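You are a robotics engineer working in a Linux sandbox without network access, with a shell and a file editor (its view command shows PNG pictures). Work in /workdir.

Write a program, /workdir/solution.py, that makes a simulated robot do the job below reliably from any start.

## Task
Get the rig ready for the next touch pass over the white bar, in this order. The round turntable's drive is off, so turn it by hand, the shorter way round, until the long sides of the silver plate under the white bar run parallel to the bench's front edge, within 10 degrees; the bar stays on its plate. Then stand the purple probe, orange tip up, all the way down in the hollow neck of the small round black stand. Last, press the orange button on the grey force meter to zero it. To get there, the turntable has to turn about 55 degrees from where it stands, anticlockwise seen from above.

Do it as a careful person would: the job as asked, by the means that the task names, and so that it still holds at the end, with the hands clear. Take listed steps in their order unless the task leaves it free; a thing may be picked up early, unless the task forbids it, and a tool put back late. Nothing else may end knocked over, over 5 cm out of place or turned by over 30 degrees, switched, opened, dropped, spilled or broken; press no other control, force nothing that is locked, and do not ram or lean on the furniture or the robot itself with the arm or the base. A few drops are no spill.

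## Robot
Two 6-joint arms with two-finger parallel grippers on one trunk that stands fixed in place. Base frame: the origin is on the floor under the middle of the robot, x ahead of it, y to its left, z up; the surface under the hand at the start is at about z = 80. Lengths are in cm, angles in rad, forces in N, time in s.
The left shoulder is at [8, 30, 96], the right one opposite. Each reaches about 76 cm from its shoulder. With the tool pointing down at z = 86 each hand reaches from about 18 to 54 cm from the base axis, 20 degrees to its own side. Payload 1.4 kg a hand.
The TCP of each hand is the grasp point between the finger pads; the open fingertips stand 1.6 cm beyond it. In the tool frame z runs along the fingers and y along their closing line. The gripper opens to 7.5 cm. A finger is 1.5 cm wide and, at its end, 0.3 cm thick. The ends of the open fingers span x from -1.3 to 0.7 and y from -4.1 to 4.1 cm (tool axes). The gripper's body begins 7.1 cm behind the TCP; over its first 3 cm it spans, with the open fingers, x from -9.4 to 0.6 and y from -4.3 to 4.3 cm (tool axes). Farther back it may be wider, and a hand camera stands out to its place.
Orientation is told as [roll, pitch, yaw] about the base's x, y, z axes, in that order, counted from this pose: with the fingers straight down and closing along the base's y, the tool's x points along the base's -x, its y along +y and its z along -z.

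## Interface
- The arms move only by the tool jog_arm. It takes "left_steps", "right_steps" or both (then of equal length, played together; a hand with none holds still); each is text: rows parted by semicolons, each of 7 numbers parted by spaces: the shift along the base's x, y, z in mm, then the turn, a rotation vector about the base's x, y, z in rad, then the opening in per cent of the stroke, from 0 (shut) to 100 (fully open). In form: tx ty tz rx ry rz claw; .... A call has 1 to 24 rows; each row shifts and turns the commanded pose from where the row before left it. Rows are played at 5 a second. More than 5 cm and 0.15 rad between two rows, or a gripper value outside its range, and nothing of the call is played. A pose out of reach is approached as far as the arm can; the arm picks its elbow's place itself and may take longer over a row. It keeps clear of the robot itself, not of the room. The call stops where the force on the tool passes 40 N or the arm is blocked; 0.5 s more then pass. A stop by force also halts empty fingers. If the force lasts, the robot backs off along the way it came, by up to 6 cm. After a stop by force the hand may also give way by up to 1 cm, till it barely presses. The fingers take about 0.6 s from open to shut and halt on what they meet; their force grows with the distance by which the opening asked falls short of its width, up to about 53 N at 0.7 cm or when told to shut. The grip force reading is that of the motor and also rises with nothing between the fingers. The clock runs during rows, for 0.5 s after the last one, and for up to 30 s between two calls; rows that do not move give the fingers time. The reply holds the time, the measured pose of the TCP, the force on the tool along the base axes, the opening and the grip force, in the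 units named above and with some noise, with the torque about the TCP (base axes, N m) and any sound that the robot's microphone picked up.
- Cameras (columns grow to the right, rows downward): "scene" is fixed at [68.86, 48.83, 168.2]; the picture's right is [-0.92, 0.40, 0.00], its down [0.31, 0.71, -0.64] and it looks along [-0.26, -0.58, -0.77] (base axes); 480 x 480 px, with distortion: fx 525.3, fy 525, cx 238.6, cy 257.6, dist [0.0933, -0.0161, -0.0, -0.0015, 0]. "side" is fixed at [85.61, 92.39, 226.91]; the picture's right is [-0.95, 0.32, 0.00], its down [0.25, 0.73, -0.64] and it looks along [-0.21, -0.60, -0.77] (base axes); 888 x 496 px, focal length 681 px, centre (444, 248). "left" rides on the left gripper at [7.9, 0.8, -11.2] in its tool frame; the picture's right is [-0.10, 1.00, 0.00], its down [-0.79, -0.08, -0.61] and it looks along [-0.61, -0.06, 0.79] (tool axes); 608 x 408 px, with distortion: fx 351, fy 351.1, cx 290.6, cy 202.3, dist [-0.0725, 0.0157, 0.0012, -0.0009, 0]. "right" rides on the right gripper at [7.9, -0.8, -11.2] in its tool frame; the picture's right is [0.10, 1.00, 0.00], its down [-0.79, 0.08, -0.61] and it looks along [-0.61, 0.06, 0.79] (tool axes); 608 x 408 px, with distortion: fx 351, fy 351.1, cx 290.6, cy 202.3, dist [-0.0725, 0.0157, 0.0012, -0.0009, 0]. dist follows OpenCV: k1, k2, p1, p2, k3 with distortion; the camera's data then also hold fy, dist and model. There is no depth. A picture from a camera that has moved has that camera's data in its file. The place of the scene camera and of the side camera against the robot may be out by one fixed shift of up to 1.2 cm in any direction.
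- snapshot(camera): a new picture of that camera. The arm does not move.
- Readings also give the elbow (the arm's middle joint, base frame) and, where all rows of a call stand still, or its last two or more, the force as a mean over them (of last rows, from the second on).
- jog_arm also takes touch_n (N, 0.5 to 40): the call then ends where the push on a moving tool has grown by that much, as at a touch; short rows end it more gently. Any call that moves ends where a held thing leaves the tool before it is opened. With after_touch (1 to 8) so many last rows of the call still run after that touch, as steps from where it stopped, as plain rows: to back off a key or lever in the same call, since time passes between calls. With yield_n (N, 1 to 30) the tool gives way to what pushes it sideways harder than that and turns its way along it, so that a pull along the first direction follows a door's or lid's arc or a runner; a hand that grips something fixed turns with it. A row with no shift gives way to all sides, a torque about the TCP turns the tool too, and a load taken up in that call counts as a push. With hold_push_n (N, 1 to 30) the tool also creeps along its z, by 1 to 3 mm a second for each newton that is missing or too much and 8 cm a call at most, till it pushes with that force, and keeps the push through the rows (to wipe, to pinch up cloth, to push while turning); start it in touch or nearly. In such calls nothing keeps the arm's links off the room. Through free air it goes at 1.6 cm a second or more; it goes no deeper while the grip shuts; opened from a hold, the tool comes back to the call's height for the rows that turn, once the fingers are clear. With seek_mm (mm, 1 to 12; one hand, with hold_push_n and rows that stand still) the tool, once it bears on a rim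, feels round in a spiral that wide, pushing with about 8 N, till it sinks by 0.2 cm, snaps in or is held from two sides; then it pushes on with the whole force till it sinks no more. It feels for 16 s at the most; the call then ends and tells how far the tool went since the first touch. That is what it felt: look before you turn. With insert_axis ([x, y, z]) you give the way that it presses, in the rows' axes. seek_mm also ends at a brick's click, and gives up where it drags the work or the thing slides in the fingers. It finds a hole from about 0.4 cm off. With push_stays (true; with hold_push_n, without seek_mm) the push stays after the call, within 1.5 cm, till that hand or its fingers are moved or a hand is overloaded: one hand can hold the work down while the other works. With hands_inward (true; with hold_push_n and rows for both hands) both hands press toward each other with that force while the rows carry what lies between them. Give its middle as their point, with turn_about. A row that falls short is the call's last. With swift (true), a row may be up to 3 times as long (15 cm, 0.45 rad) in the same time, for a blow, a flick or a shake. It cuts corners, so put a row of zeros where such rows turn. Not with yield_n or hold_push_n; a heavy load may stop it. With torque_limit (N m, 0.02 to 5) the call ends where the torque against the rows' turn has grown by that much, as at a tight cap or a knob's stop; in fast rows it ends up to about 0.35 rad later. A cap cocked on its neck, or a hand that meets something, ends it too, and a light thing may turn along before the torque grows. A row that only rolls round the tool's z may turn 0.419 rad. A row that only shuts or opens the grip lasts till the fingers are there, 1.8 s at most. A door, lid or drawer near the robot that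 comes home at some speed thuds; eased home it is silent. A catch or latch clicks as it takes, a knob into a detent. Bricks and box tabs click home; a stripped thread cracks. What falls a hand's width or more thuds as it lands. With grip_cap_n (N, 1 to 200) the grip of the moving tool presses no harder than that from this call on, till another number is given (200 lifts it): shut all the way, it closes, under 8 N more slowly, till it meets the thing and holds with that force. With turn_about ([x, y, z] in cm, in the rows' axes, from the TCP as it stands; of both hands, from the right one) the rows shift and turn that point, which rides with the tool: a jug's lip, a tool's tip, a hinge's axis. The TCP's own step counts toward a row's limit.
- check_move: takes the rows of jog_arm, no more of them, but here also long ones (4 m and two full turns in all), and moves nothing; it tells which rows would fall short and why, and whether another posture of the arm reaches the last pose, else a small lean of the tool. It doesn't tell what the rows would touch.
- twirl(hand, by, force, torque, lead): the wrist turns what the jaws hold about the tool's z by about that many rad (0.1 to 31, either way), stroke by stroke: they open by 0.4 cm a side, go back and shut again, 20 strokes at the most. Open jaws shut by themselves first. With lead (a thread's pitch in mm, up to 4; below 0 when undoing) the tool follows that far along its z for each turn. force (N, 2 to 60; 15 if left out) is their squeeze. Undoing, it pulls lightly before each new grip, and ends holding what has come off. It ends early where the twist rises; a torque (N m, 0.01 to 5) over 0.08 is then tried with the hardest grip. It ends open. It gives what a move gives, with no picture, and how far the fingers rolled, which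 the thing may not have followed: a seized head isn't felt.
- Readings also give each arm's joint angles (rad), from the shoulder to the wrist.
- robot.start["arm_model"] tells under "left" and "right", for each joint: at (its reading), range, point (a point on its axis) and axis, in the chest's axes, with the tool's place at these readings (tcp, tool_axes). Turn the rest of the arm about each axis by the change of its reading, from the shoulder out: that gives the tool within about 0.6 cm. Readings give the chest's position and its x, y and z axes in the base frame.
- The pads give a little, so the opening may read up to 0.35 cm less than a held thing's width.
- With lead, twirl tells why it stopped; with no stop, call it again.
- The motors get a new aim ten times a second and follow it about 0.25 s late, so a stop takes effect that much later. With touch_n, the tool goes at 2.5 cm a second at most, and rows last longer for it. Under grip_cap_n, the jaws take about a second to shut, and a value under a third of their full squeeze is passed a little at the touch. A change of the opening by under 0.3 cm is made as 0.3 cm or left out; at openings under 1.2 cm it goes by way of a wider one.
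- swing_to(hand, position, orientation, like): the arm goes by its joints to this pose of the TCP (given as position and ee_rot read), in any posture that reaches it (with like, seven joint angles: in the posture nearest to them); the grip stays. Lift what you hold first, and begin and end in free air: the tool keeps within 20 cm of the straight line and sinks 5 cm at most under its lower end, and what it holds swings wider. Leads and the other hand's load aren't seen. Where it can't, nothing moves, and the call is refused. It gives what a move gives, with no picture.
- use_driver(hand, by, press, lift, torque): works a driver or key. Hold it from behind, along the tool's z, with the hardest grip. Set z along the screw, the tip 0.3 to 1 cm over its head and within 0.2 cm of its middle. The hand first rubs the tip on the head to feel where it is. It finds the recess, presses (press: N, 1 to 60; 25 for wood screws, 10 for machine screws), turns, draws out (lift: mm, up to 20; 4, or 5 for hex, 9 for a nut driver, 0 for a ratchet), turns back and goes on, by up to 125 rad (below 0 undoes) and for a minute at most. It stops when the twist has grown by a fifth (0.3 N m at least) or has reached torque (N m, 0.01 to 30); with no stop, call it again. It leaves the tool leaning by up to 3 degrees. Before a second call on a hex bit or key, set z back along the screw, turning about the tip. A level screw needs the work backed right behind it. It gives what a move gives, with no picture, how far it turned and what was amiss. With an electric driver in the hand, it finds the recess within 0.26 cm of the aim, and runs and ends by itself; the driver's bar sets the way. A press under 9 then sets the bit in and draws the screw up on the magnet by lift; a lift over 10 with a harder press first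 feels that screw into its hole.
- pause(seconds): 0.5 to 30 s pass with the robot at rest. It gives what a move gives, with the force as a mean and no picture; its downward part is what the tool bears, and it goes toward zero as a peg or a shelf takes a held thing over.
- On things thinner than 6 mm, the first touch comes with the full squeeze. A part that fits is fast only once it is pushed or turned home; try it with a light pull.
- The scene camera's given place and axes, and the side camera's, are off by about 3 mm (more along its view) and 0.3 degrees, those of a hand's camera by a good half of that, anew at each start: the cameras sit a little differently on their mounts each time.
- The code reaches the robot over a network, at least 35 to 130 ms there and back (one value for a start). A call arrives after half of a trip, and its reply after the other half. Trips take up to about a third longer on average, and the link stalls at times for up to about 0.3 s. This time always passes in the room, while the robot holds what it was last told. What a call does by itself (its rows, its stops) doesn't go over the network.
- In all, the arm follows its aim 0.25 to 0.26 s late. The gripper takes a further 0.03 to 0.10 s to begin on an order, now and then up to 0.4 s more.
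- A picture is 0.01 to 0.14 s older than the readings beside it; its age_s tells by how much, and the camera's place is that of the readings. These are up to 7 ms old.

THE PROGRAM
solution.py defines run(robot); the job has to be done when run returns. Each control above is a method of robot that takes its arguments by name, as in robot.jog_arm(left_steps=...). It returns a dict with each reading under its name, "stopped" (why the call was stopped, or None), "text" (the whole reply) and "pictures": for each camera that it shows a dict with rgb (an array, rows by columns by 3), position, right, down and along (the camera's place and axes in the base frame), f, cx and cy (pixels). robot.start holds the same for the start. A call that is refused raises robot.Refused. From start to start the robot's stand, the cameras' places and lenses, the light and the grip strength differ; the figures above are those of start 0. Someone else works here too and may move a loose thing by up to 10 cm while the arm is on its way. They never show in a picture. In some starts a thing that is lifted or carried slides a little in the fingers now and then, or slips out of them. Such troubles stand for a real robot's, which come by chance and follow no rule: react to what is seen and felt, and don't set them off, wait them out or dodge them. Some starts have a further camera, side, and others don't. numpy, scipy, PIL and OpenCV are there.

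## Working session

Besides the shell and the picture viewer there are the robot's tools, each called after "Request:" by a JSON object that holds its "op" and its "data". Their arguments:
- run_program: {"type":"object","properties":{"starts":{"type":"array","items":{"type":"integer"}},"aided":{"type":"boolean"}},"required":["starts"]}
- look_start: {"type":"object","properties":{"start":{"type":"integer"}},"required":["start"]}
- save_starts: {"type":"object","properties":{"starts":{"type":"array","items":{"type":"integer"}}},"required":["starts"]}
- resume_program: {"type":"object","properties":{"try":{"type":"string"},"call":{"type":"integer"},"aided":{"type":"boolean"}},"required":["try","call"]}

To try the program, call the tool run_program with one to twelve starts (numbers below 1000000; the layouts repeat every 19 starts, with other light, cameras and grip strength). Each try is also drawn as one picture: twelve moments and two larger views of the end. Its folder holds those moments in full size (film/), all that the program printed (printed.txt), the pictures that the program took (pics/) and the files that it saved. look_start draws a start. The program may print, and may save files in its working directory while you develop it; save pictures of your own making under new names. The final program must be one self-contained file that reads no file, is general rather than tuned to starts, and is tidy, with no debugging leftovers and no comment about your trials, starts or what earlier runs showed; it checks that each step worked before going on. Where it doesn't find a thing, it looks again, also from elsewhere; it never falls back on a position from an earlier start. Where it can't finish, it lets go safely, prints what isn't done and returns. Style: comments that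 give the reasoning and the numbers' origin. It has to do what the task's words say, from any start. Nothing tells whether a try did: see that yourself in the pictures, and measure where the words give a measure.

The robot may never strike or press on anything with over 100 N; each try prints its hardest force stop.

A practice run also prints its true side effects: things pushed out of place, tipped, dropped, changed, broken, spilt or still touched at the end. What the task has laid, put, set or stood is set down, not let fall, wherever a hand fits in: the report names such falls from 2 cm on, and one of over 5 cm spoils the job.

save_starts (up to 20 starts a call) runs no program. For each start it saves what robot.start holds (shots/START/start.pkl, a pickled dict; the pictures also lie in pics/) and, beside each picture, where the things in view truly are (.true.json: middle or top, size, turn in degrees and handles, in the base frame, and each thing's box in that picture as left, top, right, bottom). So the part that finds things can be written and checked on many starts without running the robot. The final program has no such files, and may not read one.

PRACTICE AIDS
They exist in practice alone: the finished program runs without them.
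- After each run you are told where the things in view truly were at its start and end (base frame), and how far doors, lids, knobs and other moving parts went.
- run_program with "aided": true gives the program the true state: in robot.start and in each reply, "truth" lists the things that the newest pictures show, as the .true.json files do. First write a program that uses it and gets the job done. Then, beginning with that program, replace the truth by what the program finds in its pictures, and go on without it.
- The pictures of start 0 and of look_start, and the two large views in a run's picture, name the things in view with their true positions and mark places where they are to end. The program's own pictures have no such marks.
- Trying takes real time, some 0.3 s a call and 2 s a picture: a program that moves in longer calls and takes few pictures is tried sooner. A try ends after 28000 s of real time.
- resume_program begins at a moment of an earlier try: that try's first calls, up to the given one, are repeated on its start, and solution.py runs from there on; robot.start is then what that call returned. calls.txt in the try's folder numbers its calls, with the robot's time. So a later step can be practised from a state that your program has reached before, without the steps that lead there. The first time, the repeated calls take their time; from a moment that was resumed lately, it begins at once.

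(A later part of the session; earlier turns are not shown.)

```bash
cd /workdir; cat src/p1_base.py src/p2_shapes.py src/p3_view.py
```

```text
"""Ready the touch rig: turn the turntable, stand the probe, zero the meter.

Things are found by fitting their outlines to a picture. The fixed cameras give
the rough places; the hand that does the work then looks for itself, because its
readings are some degrees off but its camera and its fingers err together.
Lengths are in cm and angles in rad, in the robot's base frame.
"""
import itertools
from collections import namedtuple

import cv2
import numpy as np
from scipy.ndimage import map_coordinates, maximum_filter
from scipy.spatial.transform import Rotation

X, Y, Z = np.eye(3)
rad = np.radians
Pose = namedtuple("Pose", "at axes")


class Failed(Exception):
    """A step that cannot be finished; the text says why."""


# ---------------------------------------------------------------- geometry

def length(v):
    return np.linalg.norm(v, axis=-1)


def unit(v):
    return v / (length(v)[..., None] + 1e-12)


def flat(v):
    return v * (X + Y)


def turn(vector):
    return Rotation.from_rotvec(vector).as_matrix()


def about(axis, angle):
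    """The rotation about one of the base's axes, given by its index."""
    c, s = np.cos(angle), np.sin(angle)
    i, j = (axis + 1) % 3, (axis + 2) % 3
    matrix = np.eye(3)
    matrix[i, i], matrix[i, j], matrix[j, i], matrix[j, j] = c, -s, s, c
    return matrix


def turn_between(a, b):
    """The rotation vector that takes axes a to axes b."""
    return Rotation.from_matrix(b @ a.T).as_rotvec()


def heading(v):
    return np.arctan2(v[..., 1], v[..., 0])


def toward(angle):
    return np.stack([np.cos(angle), np.sin(angle), np.zeros_like(angle)], -1)


def wrap(angle, period=2 * np.pi):
    return (angle + period / 2) % period - period / 2


def axes_along(z, x):
    """Axes with the given z, and their x as near to the given one as may be."""
    y = unit(np.cross(z, x))
    return np.column_stack([np.cross(y, unit(z)), y, unit(z)])


def shifted(pose, by):
    return Pose(pose.at + by, pose.axes)


def compose(frame, pose):
    """A pose given in a frame, told in that frame's parent."""
    return Pose(frame.at + frame.axes @ pose.at, frame.axes @ pose.axes)


def relative(frame, pose):
    """A pose told in a frame's own axes."""
    return Pose((pose.at - frame.at) @ frame.axes, frame.axes.T @ pose.axes)


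def hand_for(held, thing):
    """The pose of a hand that has what it holds at the given pose."""
    axes = thing.axes @ held.axes.T
    return Pose(thing.at - axes @ held.at, axes)


def grid(*ticks):
    return np.stack(np.meshgrid(*ticks, indexing="ij"), -1).astype(float)


def span(half, step):
    return np.arange(-int(half / step), int(half / step) + 1) * step


# ---------------------------------------------------------------- the things
# Sizes of the rig's parts, from outlines fitted to close pictures.

BENCH = 80.0  # height of the bench top, as the task gives it
DISC_TOP, DISC_RADIUS = BENCH + 11.0, 10.4
PLATE_HALF = (6.0, 3.35)  # half length and half width of the plate and the bar's slab
PLATE_SHIFT = 2.2  # the plate lies this far to one side of the disc's middle
PLATE_LOW, SLAB_TOP, RIDGE_TOP = 2.5, 4.1, 5.95  # over the disc
RIDGE_HALF = (5.2, 0.7)
PROBE_LENGTH, PROBE_RADIUS = 14.0, 0.8
PURPLE_END, TIP_START = 9.25, 11.95  # from the probe's butt
BODY_RADIUS, TIP_RADIUS = 0.71, 0.79  # as they look: colours fade just inside the true edge
# Gripped here it hangs nearly balanced, and the fingers stay 1 cm over the stand's neck.
GRIP_POINT = 7.3
STAND_RADIUS, BRIM_TOP, NECK_FOOT = 3.4, 0.95, 1.4
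NECK_RADIUS, MOUTH_RADIUS, STAND_TOP, WELL_FLOOR = 1.32, 0.93, 5.5, 0.8
WELL_DEPTH = STAND_TOP - WELL_FLOOR
BUTTON_TOP, BUTTON_RADIUS, BUTTON_HEIGHT = BENCH + 5.6, 0.85, 0.5

UPRIGHT, LYING = [0, 1], [2]  # which of a thing's own axes are level
GREY, CREAM, PURPLE, ORANGE = range(4)  # layers of a picture


class Outline:
    """The edges of a thing as seen from `eye`, all in the thing's own frame.

    Each edge point has a normal, square to the line of sight, a picture layer
    and a sign: 1 where the layer rises outward, -1 where it falls, 0 for either.
    """

    def __init__(self, eye):
        self.eye = eye
        self.parts = []

    def add(self, points, tangent, outward, layer, sign):
        normals = unit(np.cross(tangent, points - self.eye))
        normals *= np.where(np.sum(normals * outward, -1, keepdims=True) < 0, -1, 1)
        self.parts.append((points, normals, np.full(len(points), layer), np.full(len(points), sign)))

    def arc(self, z, radius, first, last, count, layer, sign):
        """Part of a circle round the z axis; 0 degrees faces the eye."""
        out = toward(heading(self.eye) + rad(np.linspace(first, last, count)))
        self.add(radius * out + z * Z, np.cross(Z, out), out, layer, sign)

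    def flanks(self, low, high, radius, count, layer, sign):
        """The two lines where the sight grazes a cylinder round the z axis."""
        graze = np.arccos(radius / max(length(flat(self.eye)), radius))
        for side in (1, -1):
            out = toward(heading(self.eye) + side * graze)
            self.add(radius * out + np.linspace(low, high, count)[:, None] * Z, Z, out, layer, sign)

    def end(self, z, facing, radius, count, layer, sign):
        """The half of a cylinder's end that stands against the background."""
        middle = 180 if (self.eye[2] - z) * facing > 0 else 0
        self.arc(z, radius, middle - 70, middle + 70, count, layer, sign)

    def dome(self, z, radius, count, layer, sign):
        sight = unit(self.eye - z * Z)
        across = unit(np.cross(sight, Z))
        angle = rad(np.linspace(-80, 80, count))[:, None]
        out = np.cross(across, sight) * np.cos(angle) + across * np.sin(angle)
        self.add(z * Z + radius * out, np.cross(sight, out), out, layer, sign)

    def block(self, box, neighbour, layer, sign):
        """A box's silhouette, without the parts that overlap a neighbouring box."""
        middle, half = box
        for axis, a, b in itertools.product(range(3), (1, -1), (1, -1)):
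            along, first, second = np.roll(np.eye(3), -axis, 0) * [[1], [a], [b]]
            edge = middle + (first + second) * half
            if ((self.eye - edge) @ first > 0) != ((self.eye - edge) @ second > 0):
                count = int(np.ceil(1.6 * half[axis]))
                points = edge + ((np.arange(count) * 2 + 1) / count - 1)[:, None] * along * half
                points = points[~pierces(points, self.eye - points, neighbour)]
                self.add(points, along, first + second, layer, sign)

    def arrays(self):
        return [np.concatenate(part) for part in zip(*self.parts)]


def pierces(points, directions, box):
    """Whether the endless lines through the points pass through a box."""
    middle, half = box
    cuts = [(middle + side * (half + 0.02) - points) / (directions + 1e-9) for side in (1, -1)]
    return np.minimum(*cuts).max(-1) < np.maximum(*cuts).min(-1)


def table_shape(eye):
    """Origin in the middle of the disc's top, x along the plate, y to the bare half."""
    shape = Outline(eye)
    slab, ridge = ((np.array([0, -PLATE_SHIFT, (low + top) / 2]), np.array([*half, (top - low) / 2]))
                   for half, low, top in ((PLATE_HALF, PLATE_LOW, SLAB_TOP), (RIDGE_HALF, SLAB_TOP, RIDGE_TOP)))
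    shape.block(slab, ridge, CREAM, -1)
    shape.block(ridge, slab, CREAM, -1)
    # The ridge's shaded flank still shows where glare turns the disc as white as the bar.
    near = Y if eye[1] > -PLATE_SHIFT else -Y
    crest = ridge[0] + (np.linspace(-0.85, 0.85, 8)[:, None] * X + near + Z) * ridge[1]
    shape.add(crest, X, near, GREY, 0)
    shape.arc(0, DISC_RADIUS, -120, 120, 30, GREY, 0)
    return shape.arrays()


def stand_shape(eye):
    """Origin in the middle of the foot. Walls are darker than what lies around them."""
    shape = Outline(eye)
    n = 18 if length(eye) < 45 else 6  # a point every two pixels or so
    shape.arc(0, STAND_RADIUS, -65, 65, 2 * n, GREY, 1)
    shape.arc(BRIM_TOP, STAND_RADIUS, -65, 65, 2 * n, GREY, -1)
    shape.arc(BRIM_TOP, STAND_RADIUS, 85, 140, n, GREY, 0)
    shape.arc(BRIM_TOP, STAND_RADIUS, -140, -85, n, GREY, 0)
    shape.arc(NECK_FOOT, NECK_RADIUS, -70, 70, n, GREY, 1)
    shape.flanks(NECK_FOOT + 0.3, STAND_TOP - 0.6, NECK_RADIUS, n, GREY, 1)
    shape.arc(STAND_TOP, MOUTH_RADIUS, -170, 170, 3 * n, GREY, 1)
    return shape.arrays()


def neck_shape(eye):
    """What shows of the stand between the fingers while the probe fills its mouth."""
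    shape = Outline(eye)
    shape.arc(BRIM_TOP, STAND_RADIUS, -45, 45, 31, GREY, -1)
    shape.arc(NECK_FOOT, NECK_RADIUS, -60, 60, 21, GREY, 1)
    return shape.arrays()


def probe_shape(eye, sunk=0):
    """Origin in the butt, z toward the orange tip; the first `sunk` cm are hidden."""
    shape = Outline(eye)
    shape.flanks(sunk + 0.4, PURPLE_END - 0.3, BODY_RADIUS, 14, PURPLE, -1)
    if not sunk:
        shape.end(0, -1, BODY_RADIUS, 9, PURPLE, -1)
    shape.end(TIP_START, -1, TIP_RADIUS, 7, ORANGE, -1)
    shape.flanks(TIP_START + 0.2, PROBE_LENGTH - TIP_RADIUS, TIP_RADIUS, 4, ORANGE, -1)
    shape.dome(PROBE_LENGTH - TIP_RADIUS, TIP_RADIUS, 9, ORANGE, -1)
    return shape.arrays()


def seated_probe_shape(eye):
    return probe_shape(eye, sunk=WELL_DEPTH)


def button_shape(eye):
    """Origin in the middle of the button's top."""
    shape = Outline(eye)
    shape.end(0, 1, BUTTON_RADIUS, 12, ORANGE, -1)
    shape.end(-BUTTON_HEIGHT, -1, BUTTON_RADIUS, 12, ORANGE, -1)
    shape.flanks(-0.8 * BUTTON_HEIGHT, -0.2 * BUTTON_HEIGHT, BUTTON_RADIUS, 3, ORANGE, -1)
    return shape.arrays()


# ---------------------------------------------------------------- pictures

Match = namedtuple("Match", "pose hits seen total")  # edge points found, in view, in all


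def camera_pose(picture):
    u, _, vt = np.linalg.svd(np.column_stack([picture[k] for k in ("right", "down", "along")]))
    return Pose(np.array(picture["position"], float), u @ vt)  # the given axes are rounded, so square them up


class View:
    """One picture and its camera."""

    def __init__(self, picture, camera, on_hand):
        self.eye, self.axes = camera
        self.on_hand = on_hand
        self.focal = np.array([picture["f"], picture.get("fy", picture["f"])], float)
        self.centre = np.array([picture["cx"], picture["cy"]], float)
        self.dist = np.array(picture.get("dist", np.zeros(5)), float)
        self.rgb = cv2.GaussianBlur(np.asarray(picture["rgb"], np.float32), (0, 0), 0.7)
        r, g, b = np.moveaxis(self.rgb, -1, 0)
        # Logarithms give edges in the shade as much weight as bright ones.
        grey = 60 * np.log((r + g + b) / 3 + 8)
        purple = 120 * np.log(((r + b) / 2 + 20) / (g + 20))
        self.layers = np.stack([grey, grey + 0.6 * (r - b), purple, r - b])
        self.clear = np.zeros(r.shape, np.uint8)
        self.clear[3:-3, 3:-3] = 1

    def hide(self, points):
        """Leave out what lies behind the hull of these points."""
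        cv2.fillConvexPoly(self.clear, cv2.convexHull(np.round(self.project(points)).astype(np.int32)), 0)

    def project(self, points):
        local = (points - self.eye) @ self.axes
        depth = np.maximum(local[..., 2], 1e-3)
        # Far outside the picture the lens model means nothing, so hold it there.
        x, y = (np.clip(local[..., i] / depth, -1.6, 1.6) for i in (0, 1))
        k1, k2, p1, p2, k3 = self.dist
        r2 = x * x + y * y
        gain = 1 + r2 * (k1 + r2 * (k2 + r2 * k3))
        bent = np.stack([x * gain + 2 * p1 * x * y + p2 * (r2 + 2 * x * x),
                         y * gain + 2 * p2 * x * y + p1 * (r2 + 2 * y * y)], -1)
        return bent * self.focal + self.centre

    def ray(self, pixels):
        matrix = np.vstack([np.column_stack([np.diag(self.focal), self.centre]), Z])
        plain = cv2.undistortPoints(np.reshape(pixels, (-1, 1, 2)).astype(float), matrix, self.dist)
        rays = np.column_stack([plain[:, 0], np.ones(len(plain))]) @ self.axes.T
        return unit(rays).reshape(np.shape(pixels)[:-1] + (3,))

    def at_height(self, pixels, z):
        rays = self.ray(pixels)
        return self.eye + rays * ((z - self.eye[2]) / np.minimum(rays[..., 2:], -1e-3))

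    def shows(self, points):
        u, v = np.moveaxis(np.round(self.project(points)).astype(int), -1, 0)
        rows, columns = self.clear.shape
        return self.clear[np.clip(v, 0, rows - 1), np.clip(u, 0, columns - 1)] > 0

    def sample(self, points, layers):
        u, v = np.moveaxis(self.project(points), -1, 0)
        return map_coordinates(self.layers, [layers + 0 * u, v, u], order=1, mode="nearest")

    def edges(self, shape, pose):
        """A shape's outline in the base frame; the normals are one pixel long."""
        points, normals, layers, signs = shape((self.eye - pose.at) @ pose.axes)
        points = pose.at + points @ pose.axes.T
        pixel = np.maximum((points - self.eye) @ self.axes[:, 2:], 1) / self.focal[0]
        return points, normals @ pose.axes.T * pixel, layers, signs

    def pixel(self, at):
        """The size in cm of a pixel at that place."""
        return length(at - self.eye) / self.focal[0]

    def sweep(self, shape, places, axes, reach, enough):
        """How well a shape fits at each place: 1 where each edge steps by `enough`.

        The picture is read `reach` cm to either side of each edge.
        """
        scores = np.zeros(places.shape[:-1])
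        if not scores.size:
            return scores
        # An outline hardly changes within a few degrees of view, so share it.
        cell = 0.25 * length(places - self.eye).min()
        cells = np.round(places / cell) @ [1e4, 1e2, 1]
        for index in np.unique(cells):
            group = places[cells == index]
            anchor = group.mean(0)
            edges = self.edges(shape, Pose(anchor, axes))
            points, normals, layers, signs = (part[::len(part) // 100 + 1] for part in edges)
            points = points + (group - anchor)[:, None]
            normals = normals * max(1.3, reach / self.pixel(anchor))
            step = self.sample(points + normals, layers) - self.sample(points - normals, layers)
            # An edge of either sign also answers to grain, so it starts from below zero.
            vote = np.where(signs == 0, np.abs(step) / enough - 0.3, step * signs / enough)
            scores[cells == index] = np.mean(np.clip(vote, -1, 1) * self.shows(points), -1)
        return scores

    def fit(self, shape, guess, slack, reach):
        """Pull a shape's outline onto the picture's edges.

        `slack` says how far the guess may be out, along and about the base's
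        axes. Edges are sought within `reach` cm at first, then ever nearer.
        """
        pose, stiffness = guess, np.asarray(slack, float) ** -2
        for width in np.geomspace(np.clip(reach / self.pixel(guess.at), 3, 20), 2.5, 7):
            points, normals, layers, signs = self.edges(shape, pose)
            offset, strength = self.nearest_edges(points, normals, layers, signs, width)
            seen = self.shows(points)
            trust = np.clip((strength - 3) / 6, 0, 1) * seen  # grain makes steps of about 3
            slope = normals / np.sum(normals ** 2, -1, keepdims=True)
            slope = np.column_stack([slope, np.cross(points - pose.at, slope)])
            pull = stiffness * np.r_[guess.at - pose.at, turn_between(pose.axes, guess.axes)]
            move = np.zeros(6)
            for scale in np.maximum(width / np.arange(1, 6), 0.6):
                weight = trust / (1 + ((offset - slope @ move) / scale) ** 2) ** 2 / max(0.7, width / 4) ** 2
                move = np.linalg.solve(slope.T @ (weight[:, None] * slope) + np.diag(stiffness),
                                       slope.T @ (weight * offset) + pull)
            pose = Pose(pose.at + move[:3], turn(move[3:]) @ pose.axes)
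        hits = (trust > 0.3) & (np.abs(offset - slope @ move) < 1)
        return Match(pose, hits.sum(), seen.sum(), len(seen))

    def nearest_edges(self, points, normals, layers, signs, width):
        """Offset in pixels and height of the best step along each normal."""
        ticks = span(width + 1, 0.5)
        along = np.cross(unit(points - self.eye), normals)
        line = points[:, None] + ticks[:, None] * normals[:, None]
        profile = np.mean([self.sample(line + k * along[:, None], layers[:, None]) for k in (-1.5, 0, 1.5)], 0)
        step, ticks = profile[:, 4:] - profile[:, :-4], ticks[2:-2]
        step = np.where(signs[:, None] == 0, np.abs(step), step * signs[:, None])
        best = np.argmax(step * (1 - 0.4 * (ticks / width) ** 2), 1)
        inner = np.clip(best, 1, len(ticks) - 2)
        a, b, c = (step[np.arange(len(step)), inner + k] for k in (-1, 0, 1))
        between = np.clip(0.5 * (a - c) / np.minimum(a - 2 * b + c, -1e-6), -1, 1)
        return ticks[inner] + 0.5 * between, np.where(best == inner, b, 0)

    def patches(self, hue_from, hue_to, saturation):
        """The pixel sets of one colour, largest first; hues are in degrees."""
        hue, sat, value = np.moveaxis(cv2.cvtColor(self.rgb, cv2.COLOR_RGB2HSV), -1, 0)
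        mask = (hue > hue_from) & (hue < hue_to) & (sat > saturation) & (sat * value > 18) & (self.clear > 0)
        count, labels, stats, _ = cv2.connectedComponentsWithStats(mask.astype(np.uint8))
        order = sorted(range(1, count), key=lambda i: -stats[i, cv2.CC_STAT_AREA])
        return [np.argwhere(labels == i)[:, ::-1] for i in order[:25] if stats[i, cv2.CC_STAT_AREA] >= 6]


def peaks(scores, count):
    """Indices of the highest local maxima."""
    tops = np.argwhere(scores == maximum_filter(scores, 5))
    return [tuple(i) for i in tops[np.argsort(-scores[tuple(tops.T)])[:count]]]
```

```bash
cd /workdir; cat src/p4_find.py
```

```text
# ---------------------------------------------------------------- finding things
# Each finder gives a pose, or None where too little of the outline is there.

HAND_SLACK = [1.5, 1.5, 1.5, rad(4), rad(4), rad(4)]  # a hand camera is 2 to 6 degrees off
FIXED_SLACK = [1.5, 1.5, 0.5, rad(0.3), rad(0.3), rad(10)]  # a fixed one only 0.3 degrees


def best_fit(view, shape, guesses, reach, share, slack=None):
    """The best of the fitted guesses, if that share of its edges in view is found."""
    slack = slack or (HAND_SLACK if view.on_hand else FIXED_SLACK)
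    matches = [view.fit(shape, guess, slack, reach) for guess in guesses]
    sound = [m for m in matches if m.hits >= share * max(m.seen, 0.6 * m.total)]
    return max(sound, key=lambda m: m.hits).pose if sound else None


def likely_poses(view, shape, places, axes, count, reach, enough):
    """The few places of a grid where the shape fits best, as guesses to fit from."""
    scores = view.sweep(shape, places, axes, reach, enough)
    return [Pose(places[i], axes) for i in peaks(scores, count)]


def heights(view):
    """A hand camera's tilt error makes things seem up to 3 cm high or low."""
    return span(3, 1.5) if view.on_hand else np.zeros(1)


def find_table(view):
    guesses = []
    angles = np.arange(0, 2 * np.pi, rad(10))
    for height in DISC_TOP + heights(view):
        slabs = grid(np.arange(45, 100), np.arange(-45, 45), [height])[:, :, 0]
        # The bar's slab is white, so try only the bright places.
        grey = view.sample(slabs + SLAB_TOP * Z, GREY) * view.shows(slabs + SLAB_TOP * Z)
        bright = (maximum_filter(grey, 3) > grey.max() - 25) & (grey > 0)
        scores = np.zeros(bright.shape + angles.shape)
        for i, angle in enumerate(angles):
            axes = about(2, angle)
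            middles = slabs[bright] + PLATE_SHIFT * axes[:, 1]
            scores[bright, i] = view.sweep(table_shape, middles, axes, 0.6, 25)
        guesses += [Pose(slabs[i, j] + PLATE_SHIFT * toward(angles[k] + np.pi / 2), about(2, angles[k]))
                    for i, j, k in peaks(scores, 6)]
    return best_fit(view, table_shape, guesses, 1.0, 0.62)


def find_turned_table(view, table):
    """For a fixed camera, once the disc has been turned about its known middle."""
    places = table.at + grid(span(1.6, 0.8), span(1.6, 0.8), [0])[:, :, 0]
    axes = [about(2, heading(table.axes[:, 0]) + angle) for angle in span(rad(81), rad(5))]
    scores = np.stack([view.sweep(table_shape, places, a, 0.5, 25) for a in axes], -1)
    guesses = [Pose(places[i, j], axes[k]) for i, j, k in peaks(scores, 3)]
    return best_fit(view, table_shape, guesses, 0.8, 0.62)


def find_table_near(view, table):
    """For a hand camera: 10 degrees of error shift the table by 8 cm, but hardly turn it."""
    across = axes_along(table.at - view.eye, Z)
    places = table.at + grid(span(8, 0.5), span(8, 0.5), span(3, 1.5)) @ across.T
    return best_fit(view, table_shape, likely_poses(view, table_shape, places, table.axes, 5, 0.3, 25), 1.0, 0.62)


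def find_front_edge(view):
    """The heading of the bench's front edge: a long line with lighter floor before it."""
    angles = np.pi / 2 + span(rad(25), rad(0.5))
    along, across = toward(angles)[:, None, None], toward(angles - np.pi / 2)[:, None, None]
    points = (np.arange(18, 45, 0.4)[:, None] * X + BENCH * Z)[:, None] + span(55, 2)[:, None] * along
    step = view.sample(points - 0.5 * across, GREY) - view.sample(points + 0.5 * across, GREY)
    votes = np.sum(np.clip(step / 20, -1, 1) * view.shows(points), -1).max(1)
    return angles[np.argmax(votes)] if votes.max() > 15 else None  # 15 votes are 30 cm of edge


def find_stand(view):
    guesses = []
    for height in BENCH + heights(view):
        places = grid(np.arange(25, 75, 0.35), np.arange(-55, 55, 0.35), [height])[:, :, 0]
        # A hand is only asked about what lies within half a metre of it.
        tried = view.shows(places + STAND_TOP * Z) & (length(places - view.eye) < (50 if view.on_hand else np.inf))
        scores = np.zeros(tried.shape)
        scores[tried] = view.sweep(stand_shape, places[tried], np.eye(3), 0.22, 14)
        guesses += [Pose(places[i], np.eye(3)) for i in peaks(scores, 3 if view.on_hand else 6)]
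    # From afar the outline has fewer points, and chance alone finds half of them.
    return best_fit(view, stand_shape, guesses, 0.5, 0.5 if view.on_hand else 0.68)


def find_neck(view, stand):
    """The stand through the gap between the fingers, within 0.6 cm of where it should be."""
    places = stand.at + grid(span(0.65, 0.1), span(0.65, 0.1), span(0.65, 0.3))
    guesses = likely_poses(view, neck_shape, places, stand.axes, 2, 0.1, 14)
    # A stand that is a neck's width off still matches half of the points.
    return best_fit(view, neck_shape, guesses, 0.1, 0.65, [0.2, 0.2, 0.2, rad(0.5), rad(0.5), rad(0.5)])


def orange_patches(view):
    return view.patches(8, 40, 0.5)


def find_lying_probe(view):
    """A purple patch and an orange one, a probe's length apart, give the guesses."""
    guesses = []
    for level in BENCH + PROBE_RADIUS + heights(view):
        tips = [view.at_height(patch.mean(0), level) for patch in orange_patches(view)]
        for patch in view.patches(255, 325, 0.3)[:3]:
            body = view.at_height(patch, level).mean(0)
            for tip in tips:
                if 4 < length(tip - body) < 14:
                    along = unit(tip - body)
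                    guesses.append(Pose(tip - along * (PROBE_LENGTH + TIP_START) / 2, axes_along(along, Z)))
    return best_fit(view, probe_shape, guesses, 0.8, 0.55)


def find_held_probe(view, hand, held):
    """Its pose in the tool frame; between flat pads it can only slide or swing in their plane."""
    slack = [1, 1, 1, 0.1, 0.1, 0.1]
    probe = best_fit(view, probe_shape, [compose(hand, held)], 0.3, 0.75, slack)
    if probe is None:
        grip = held.at + length(held.at) * held.axes[:, 2]
        slides = grid(span(1, 0.25), [0], span(3.5, 0.25))[:, 0] @ (hand.axes @ held.axes).T
        guesses = []
        for angle in span(rad(41), rad(5)):
            axes = about(1, angle) @ held.axes
            start = compose(hand, Pose(grip - length(held.at) * axes[:, 2], axes))
            # Seen end-on the outline shrinks to a ring, which any orange blob would fit.
            if abs(unit(view.eye - start.at) @ start.axes[:, 2]) < np.cos(rad(8)):
                guesses += likely_poses(view, probe_shape, start.at + slides, start.axes, 1, 0.15, 20)
        probe = best_fit(view, probe_shape, guesses, 0.3, 0.55, slack)
    if probe is None:
        return None
    probe = relative(hand, probe)
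    return Pose(probe.at, axes_along(probe.axes[:, 2], held.axes[:, 0]))


def find_seated_probe(view, stand):
    """The probe upright on the floor of the neck; the stand is sought within 3 cm of its last place."""
    places = stand.at + grid(span(3, 0.25), span(3, 0.25), [0])[:, :, 0]
    # The probe hides the mouth and part of the foot, so half of the outline will do.
    stand = best_fit(view, stand_shape, likely_poses(view, stand_shape, places, stand.axes, 3, 0.22, 14), 0.5, 0.45)
    if stand is None:
        return None
    places = stand.at + grid(span(0.3, 0.3), span(0.3, 0.3), np.arange(WELL_FLOOR, STAND_TOP, 0.3)) @ stand.axes.T
    guesses = likely_poses(view, seated_probe_shape, places, stand.axes, 2, 0.2, 20)
    probe = best_fit(view, seated_probe_shape, guesses, 0.4, 0.55, [0.3, 0.3, 1.5, rad(3), rad(3), rad(3)])
    return probe if probe and relative(stand, probe).at[2] < WELL_FLOOR + 1.0 else None


def find_button(view):
    """Of the orange things, the button is the round one with a teal button 4.4 cm from it."""
    guesses = []
    marks = [view.at_height(patch.mean(0), BUTTON_TOP) for patch in view.patches(160, 200, 0.3)]
    for patch, height in itertools.product(orange_patches(view), BUTTON_TOP + heights(view)):
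        if any(2.5 < length(view.at_height(patch.mean(0), BUTTON_TOP) - mark) < 6.5 for mark in marks):
            middle = view.at_height(patch.mean(0), height - BUTTON_HEIGHT / 2)
            guesses.append(Pose(middle + BUTTON_HEIGHT / 2 * Z, np.eye(3)))
    return best_fit(view, button_shape, guesses, 0.4, 0.55)


def find_button_near(view, button):
    """Close up the teal button may be out of the picture; the size gives the distance."""
    guesses = []
    for patch in orange_patches(view):
        middle = view.eye + view.ray(patch.mean(0)) * length(button.at - view.eye)
        if length(middle - button.at) < 8:  # 10 degrees of error at the wrist
            guesses.append(Pose(middle + BUTTON_HEIGHT / 2 * Z, np.eye(3)))
    return best_fit(view, button_shape, guesses, 0.4, 0.7)
```

```bash
cd /workdir; cat src/p5_arm.py src/p6_room.py
```

```text
# ---------------------------------------------------------------- the arms
# Link sizes and joint ranges are those of robot.start["arm_model"].

UPPER_ARM, FOREARM, WRIST_LINK = 26.4, np.array([-6, 0, 24.5]), 7.4
WRIST_TO_TCP = np.array([4.4, 0, 16.625])
ELBOW_CRANK = np.arctan2(-FOREARM[0], FOREARM[2])
# The elbow is kept 0.36 rad short of straight: any straighter, and the hand sinks by 3 cm.
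JOINT_LOW = np.array([-2.58, -1.535, ELBOW_CRANK + 0.36, -1.535, -1.535, -2.059])
JOINT_HIGH = np.array([2.58, 2.059, 3.054, 1.535, 1.535, 2.059])
DOWN = np.diag([-1.0, 1.0, -1.0])  # tool axes with the fingers straight down
FINGERTIP = np.array([0.65, 0, 1.6])  # the corner that is lowest when the hand leans
CAMERA = np.array([7.9, 0, -11.2])
STROKE = 7.5


class Slipped(Failed):
    """The probe has left the fingers."""


def tool_axes(bearing, lean):
    """Fingers leaning from straight down toward a bearing, the camera behind them."""
    return about(2, bearing) @ about(1, -lean) @ DOWN


def placed(axes, point, at):
    """The hand pose that puts a point of the tool frame at a place."""
    return Pose(at - axes @ point, axes)


def inverse(base, pose):
    """The joint angles for a hand pose; one beyond reach gives a straight elbow."""
    wrist = pose.at - pose.axes @ WRIST_TO_TCP - base
    swing = heading(wrist)
    axes = about(2, -swing) @ pose.axes
    yaw = np.arcsin(np.clip(axes[1, 2], -1, 1))
    pitch = np.arctan2(axes[0, 2], axes[2, 2]) % (2 * np.pi)
    roll = heading((about(1, pitch) @ about(0, -yaw)).T @ axes[:, 0])
    out = length(flat(wrist)) - 2 - WRIST_LINK * np.sin(pitch)
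    up = wrist[2] - WRIST_LINK * np.cos(pitch)
    fore = length(FOREARM)
    bend = np.arccos(np.clip((out ** 2 + up ** 2 - UPPER_ARM ** 2 - fore ** 2) / (2 * UPPER_ARM * fore), -1, 1))
    shoulder = np.arctan2(out, up) - np.arctan2(fore * np.sin(bend), UPPER_ARM + fore * np.cos(bend))
    elbow = bend + ELBOW_CRANK
    return np.array([swing, shoulder, elbow, pitch - shoulder - elbow, yaw, roll])


def forward(base, joints):
    """The hand's pose, and the places of the shoulder, the elbow and the wrist's two hinges."""
    axes = about(2, joints[0])
    points = [base + axes @ (2 * X)]
    for angle, part in zip(joints[1:4], (UPPER_ARM * Z, FOREARM, WRIST_LINK * Z)):
        axes = axes @ about(1, angle)
        points.append(points[-1] + axes @ part)
    axes = axes @ about(0, -joints[4]) @ about(2, joints[5])
    return Pose(points[-1] + axes @ WRIST_TO_TCP, axes), np.array(points)


class Arm:
    """One arm, with its poses corrected for what the wrist's three joints read wrong.

    Moves are sent as steps from the measured pose, so the sag is carried along.
    """

    def __init__(self, link, name):
        self.link, self.name = link, name
        self.side = 1 if name == "left" else -1
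        self.told_base = self.base = np.array([6, 30 * self.side, 96.0])
        self.home = inverse(self.base, link.hands[name])
        self.offsets = np.zeros(6)  # true joint angles less the readings
        self.excess = np.zeros(3)  # what was sent in vain against something that the hand touches
        self.claw = 100
        self.held = None  # the probe's pose in the tool frame

    @property
    def pose(self):
        return self.pose_at(inverse(self.told_base, self.link.hands[self.name]) + self.offsets)

    @property
    def probe(self):
        return compose(self.pose, self.held)

    @property
    def width(self):
        return self.link.widths[self.name]

    def joints(self, pose):
        return inverse(self.base, pose)

    def pose_at(self, joints):
        return forward(self.base, joints)[0]

    def learn(self, thing, level):
        """Correct the wrist so that the `level` axes of a thing just seen come out horizontal.

        Returns the thing's pose as it then appears.
        """
        before = self.pose
        joints = self.joints(before)
        hinges = [turn_between(before.axes, self.pose_at(joints + 0.01 * e).axes) / 0.01 for e in np.eye(6)[3:]]
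        directions = thing.axes.T[level]
        slope = np.cross(directions, Z) @ np.transpose(hinges)
        # The 0.05 weighs a degree of error in the picture against 4.5 degrees in the joints.
        self.offsets[3:] -= slope.T @ np.linalg.solve(slope @ slope.T + 0.05 * np.eye(len(level)), directions[:, 2])
        # In the start pose the fingertips lie within millimetres of their reading, however they lean.
        told, turned = (forward(self.told_base, self.home + offsets)[0] for offsets in (0, self.offsets))
        self.base = self.told_base + told.at - turned.at
        return compose(self.pose, relative(before, thing))

    def ease(self, *poses):
        """The least distance in rad of any joint from its limit, over these poses."""
        joints = np.array([self.joints(pose) for pose in poses]) - self.offsets
        return np.minimum(joints - JOINT_LOW, JOINT_HIGH - joints).min()

    def spheres(self, joints, opening=None):
        """Balls (x, y, z, radius) that enclose the arm; the two fingertips come first."""
        pose, (_, elbow, pitch, yaw) = forward(self.base, joints)
        half = (self.width if opening is None else opening) / 2
        fingers = ((-0.2, half + 0.2, 0.9, 1.0), (-2.0, half + 0.3, -3.5, 2.6),
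                   (-2.0, half / 2 + 1.5, -8.5, 3.4), (-7.0, half / 2 + 1.5, -8.5, 3.4))
        balls = [(x, side * y, z, radius) for x, y, z, radius in fingers for side in (1, -1)]
        balls += [(-4.4, 0, -13, 4), (3.5, 0, -12, 1.8), (*CAMERA, 2.4)]  # motor, camera arm, camera
        if self.held is not None:
            balls += [(*(self.held.at + s * self.held.axes[:, 2]), PROBE_RADIUS) for s in np.linspace(0.8, 13.2, 6)]
        balls = np.array(balls)
        balls[:, :3] = pose.at + balls[:, :3] @ pose.axes.T
        links = np.vstack([np.linspace(elbow, pitch, 5), yaw])
        return np.vstack([balls, np.column_stack([links, np.full(len(links), 4.2)])])

    def play(self, steps):
        """Send rows of shift and turn. Tells whether all of them were played."""
        rows = [" ".join(f"{v:.4f}" for v in (*10 * step[:3], *step[3:], self.claw)) for step in steps]
        stopped = self.link.jog(self.name, rows)
        if self.held is not None and ("left the tool" in (stopped or "") or self.width < 0.7):
            self.held = None
            raise Slipped("the probe slipped out of the fingers")
        if stopped:
            self.excess = np.zeros(3)  # after a stop the command starts anew from the measured pose
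        return not stopped

    def glide(self, way, speed=3.5):
        """Follow way(0) to way(1) at up to `speed` cm a row. The arm is springy, so ease in and out."""
        for count in range(1, 25):
            k = np.arange(count + 1) / count
            told = [forward(self.told_base, self.joints(way(s)) - self.offsets)[0] for s in k * k * (3 - 2 * k)]
            steps = np.array([(*(b.at - a.at), *turn_between(a.axes, b.axes)) for a, b in zip(told, told[1:])])
            jerks = np.diff(steps[:, :3], axis=0, prepend=0, append=0)
            if length(steps[:, :3]).max() < speed and length(steps[:, 3:]).max() < 0.14 and length(jerks).max() < 1:
                return self.play(steps)
        return self.glide(lambda s: way(s / 2), speed) and self.glide(lambda s: way((1 + s) / 2), speed)

    def line(self, goal):
        start = self.pose
        spin = turn_between(start.axes, goal.axes)
        return self.glide(lambda s: Pose(start.at + s * (goal.at - start.at), turn(s * spin) @ start.axes), 2.0)

    def shift(self, by):
        return self.line(shifted(self.pose, by))

    def miss(self, goal):
        """The shift that brings the working point, fingertip or probe's butt, to where `goal` has it."""
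        now, point = self.pose, FINGERTIP if self.held is None else self.held.at
        return goal.at - now.at + (goal.axes - now.axes) @ point

    def settle(self, goal, tolerance, tries):
        """Go to a pose and send what friction left undone, till the reading agrees."""
        for _ in range(tries):
            aligned = length(turn_between(self.pose.axes, goal.axes)) < 0.02
            if aligned and length(self.miss(goal)) < tolerance:
                break
            if not (self.shift(self.miss(goal)) if aligned else self.line(goal)):
                raise Failed(f"the {self.name} arm was stopped on its way")

    def lower(self, goal, push, beyond, step):
        """Sink to the pose where a touch is due, and up to `beyond` past it. Tells whether it touched.

        The force readings are mostly friction, so a touch is told from the hand
        falling behind its orders; it ends `push` cm behind. Every step also sends
        the sideways error, since a pressed arm creeps outward.
        """
        for _ in range(60):
            before, miss = self.pose.at, self.miss(goal)
            order = flat(miss) - step * Z
            if miss[2] > beyond or not self.shift(order):
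                break
            moved = self.pose.at - before
            self.excess = self.excess + order - moved if -moved[2] < 0.6 * step else np.zeros(3)
            # Friction alone can swallow 1.1 cm where the joints turn back.
            if -moved[2] < 0.3 * step and -self.excess[2] > (push if miss[2] > -0.8 else max(push, 1.4)):
                return True
        return False

    def relax(self, share=1.0):
        """Take back that share of the push."""
        back, self.excess = -share * self.excess, (1 - share) * self.excess
        if length(back) > 0.05:
            self.shift(back)

    def rise(self, height):
        """Go straight up; friction swallows part of it, so by the reading."""
        top = self.pose.at[2] + height
        self.relax()
        for _ in range(3):
            missing = top - self.pose.at[2]
            if missing > 0.2 * height:
                self.shift(missing * Z)

    def grip(self, opening):
        """Open to so many cm; 0 shuts with full force."""
        self.claw = 100 * opening / STROKE
        self.play(np.zeros((4, 6)))


# ---------------------------------------------------------------- looking and getting about

HANDS = ("left", "right")


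class Link:
    """The robot and its newest readings."""

    def __init__(self, robot):
        self.robot = robot
        self.clicks = 0
        self.note(robot.start)
        self.pictures = dict(robot.start["pictures"])  # good until an arm moves
        self.fixed = [name for name in ("scene", "side") if name in self.pictures]
        self.mounts = {name: relative(self.hands[name], camera_pose(self.picture(name))) for name in HANDS}

    def note(self, reading):
        self.hands = {name: Pose(np.array(reading[name + "_position"], float),
                                 Rotation.from_euler("xyz", reading[name + "_ee_rot"]).as_matrix() @ DOWN)
                      for name in HANDS}
        self.widths = {name: reading[name + "_width"] for name in HANDS}
        self.clicks += "click" in str(reading.get("heard", ""))

    def jog(self, hand, rows):
        reading = self.robot.jog_arm(**{hand + "_steps": ";".join(rows)})
        self.note(reading)
        self.pictures = {}
        return reading["stopped"]

    def picture(self, camera):
        if camera not in self.pictures:
            self.pictures[camera] = self.robot.snapshot(camera=camera)["pictures"][camera]
        return self.pictures[camera]

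    def hand_picture(self, name):
        """The arm may have crept since its last reading; the camera's place tells where to."""
        self.hands[name] = hand_for(self.mounts[name], camera_pose(self.picture(name)))
        return self.picture(name)


class Room:
    """Where things were last seen, and ways for the arms between them."""

    def __init__(self, robot):
        self.link = Link(robot)
        self.arms = [Arm(self.link, name) for name in HANDS]
        self.parked = set()
        self.table = self.stand = self.sunk_at = None
        self.probe_stands = False

    def other(self, arm):
        return self.arms[1 - self.arms.index(arm)]

    def hand_view(self, arm):
        """The hand's picture, less what its fingers and the probe in them hide."""
        picture = self.link.hand_picture(arm.name)
        hand = arm.pose
        view = View(picture, compose(hand, self.link.mounts[arm.name]), on_hand=True)
        hulls = [grid([-9.4, 1.2], [-5.5, 5.5], [-6.7, -9.5]).reshape(-1, 3)]
        half = arm.width / 2 + 0.1  # the pads give, so the opening reads small
        # A finger's corners, as (x, z, thickness), from the tip to the root.
        corners = ((0.75, 1.7, 0.3), (-1.3, 1.7, 0.3), (0.75, -4.5, 2.2), (0.75, -7.1, 2.4), (-9.4, -7.1, 2.4))
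        for side in (1, -1):
            hulls.append(np.array([(x, side * (half + y), z) for x, z, thick in corners for y in (0, thick)]))
        if arm.held is not None:
            arm.held = find_held_probe(view, hand, arm.held) or arm.held
            ring = (PROBE_RADIUS + 0.05) * toward(rad(np.arange(0, 360, 20)))
            hulls.append(arm.held.at + np.vstack([ring, ring + PROBE_LENGTH * Z]) @ arm.held.axes.T)
        for points in hulls:
            view.hide(hand.at + points @ hand.axes.T)
        return view

    def hand_look(self, arm, finder, level=UPRIGHT):
        """Find a thing with the hand's camera and correct the wrist by its tilt.

        A fit leans toward its guess, so a large correction is followed by a second fit.
        """
        for _ in range(3):
            found = finder(self.hand_view(arm))
            if found is None:
                return None
            tilt = length(found.axes[2, level])
            found = arm.learn(found, level)
            if tilt < rad(2):
                break
        return found

    def fixed_look(self, finder):
        for camera in self.link.fixed:
            picture = self.link.picture(camera)
            found = finder(View(picture, camera_pose(picture), on_hand=False))
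            if found is not None:
                return found
        return None

    def locate(self, name, finder, spots, distance, level=UPRIGHT):
        """Ask the fixed cameras, again with the arms drawn back, then look with a free hand."""
        found = self.fixed_look(finder)
        free = [arm for arm in self.arms if arm.held is None]
        if found is None and not self.parked.issuperset(free):
            for arm in free:
                self.park(arm)
            found = self.fixed_look(finder)
        for spot in spots:
            for arm in sorted(free, key=lambda arm: length(spot - arm.base)):
                if found is None and self.face(arm, spot, distance):
                    found = self.hand_look(arm, finder, level)
                    break
        if found is None:
            raise Failed(f"the {name} was not found")
        return found

    def face(self, arm, spot, distance):
        """Go to the steepest pose that has the spot in the free part of the hand's picture, if any."""
        sight = unit(np.array([-0.38, 0, 0.93]))  # in the tool frame, just past the fingertips
        for lean in rad(np.arange(10, 61, 5)):
            pose = placed(tool_axes(heading(spot - arm.base), lean), CAMERA + distance * sight, spot)
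            # Until the wrist is corrected, the hand may be 3 cm from where it reads.
            if arm.ease(pose) > 0.1 and self.clearance(arm, arm.joints(pose)) > 3:
                self.travel(arm, pose)
                return True
        return False

    def clearance(self, arm, joints, opening=None, apart_from=()):
        """The arm's least distance from things; "fingertips", "bench", "stand" and "other" can be left out."""
        balls = arm.spheres(joints, opening)[2 if "fingertips" in apart_from else 0:]
        at, radii = balls[:, :3], balls[:, 3]
        # Keep over the bench by the stand's height, since someone may have moved the stand.
        gaps = [] if "bench" in apart_from else [at[:, 2] - BENCH - STAND_TOP]

        def obstacle(sideways, top):
            gaps.append(np.hypot(np.maximum(sideways, 0), np.maximum(at[:, 2] - top, 0)))

        def post(middle, radius, top):
            obstacle(length(flat(at - middle)) - radius, top)

        if self.table is None:
            obstacle(58 - at[:, 0], DISC_TOP + RIDGE_TOP)  # the back of the bench is still unknown
        else:
            post(self.table.at, DISC_RADIUS, DISC_TOP)
            post(self.table.at - PLATE_SHIFT * self.table.axes[:, 1], np.hypot(*PLATE_HALF), DISC_TOP + RIDGE_TOP)
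            # The meter and the controller flank the turntable; their knobs stand 8.5 cm high.
            offset = at - self.table.at
            obstacle(np.hypot(np.maximum(-21 - offset[:, 0], 0), np.maximum(20 - abs(offset[:, 1]), 0)), BENCH + 8.5)
        if self.stand is not None and "stand" not in apart_from:
            post(self.stand.at, STAND_RADIUS, BENCH + BRIM_TOP)
            post(self.stand.at, NECK_RADIUS, BENCH + (WELL_FLOOR + PROBE_LENGTH if self.probe_stands else STAND_TOP))
        if "other" not in apart_from:
            other = self.other(arm)
            others = other.spheres(other.joints(other.pose))
            gaps.append(np.min(length(at[:, None] - others[:, :3]) - others[:, 3], 1))
        return np.min(np.array(gaps) - radii)

    def travel(self, arm, goal):
        """Go to a pose, the other arm out of the way."""
        if self.other(arm).held is None:
            self.park(self.other(arm))
        self.parked.discard(arm)
        self.swing(arm, goal)

    def park(self, arm):
        """Up and out beside the shoulder, clear of the bench and of the other arm."""
        if arm not in self.parked:
            self.swing(arm, Pose(np.array([34, 43 * arm.side, 98.0]), tool_axes(rad(25) * arm.side, rad(15))))
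            self.parked.add(arm)

    def swing(self, arm, goal):
        """Go by the joints. A stop means that something is in the way after all, so try again higher up."""
        for margin in (2.5, 4.5, 6.5):
            arm.relax()
            stops = self.route(arm, goal, margin)
            if all(arm.glide(lambda s: arm.pose_at(a + s * (b - a))) for a, b in zip(stops, stops[1:])):
                return
            arm.rise(3)
        raise Failed(f"the {arm.name} arm was stopped on its way")

    def route(self, arm, goal, margin):
        """Postures to pass, with the shoulder raised at both ends as far as the room needs."""
        first, last = arm.joints(arm.pose), arm.joints(goal)
        needed = min(margin, self.clearance(arm, first) - 0.3, self.clearance(arm, last) - 0.3)
        for lift in (0, 0.1, 0.2, 0.35, 0.5, 0.7):
            raised = lift * np.eye(6)[1]
            stops = [first, first - raised, last - raised, last] if lift else [first, last]
            # 0.04 rad are under 3 cm at the fingertips.
            checks = [np.linspace(a, b, int(np.abs(b - a).max() / 0.04) + 2) for a, b in zip(stops, stops[1:])]
            if all(self.clearance(arm, joints) >= needed for joints in np.vstack(checks)):
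                return stops
        raise Failed(f"there is no clear way for the {arm.name} arm")
```

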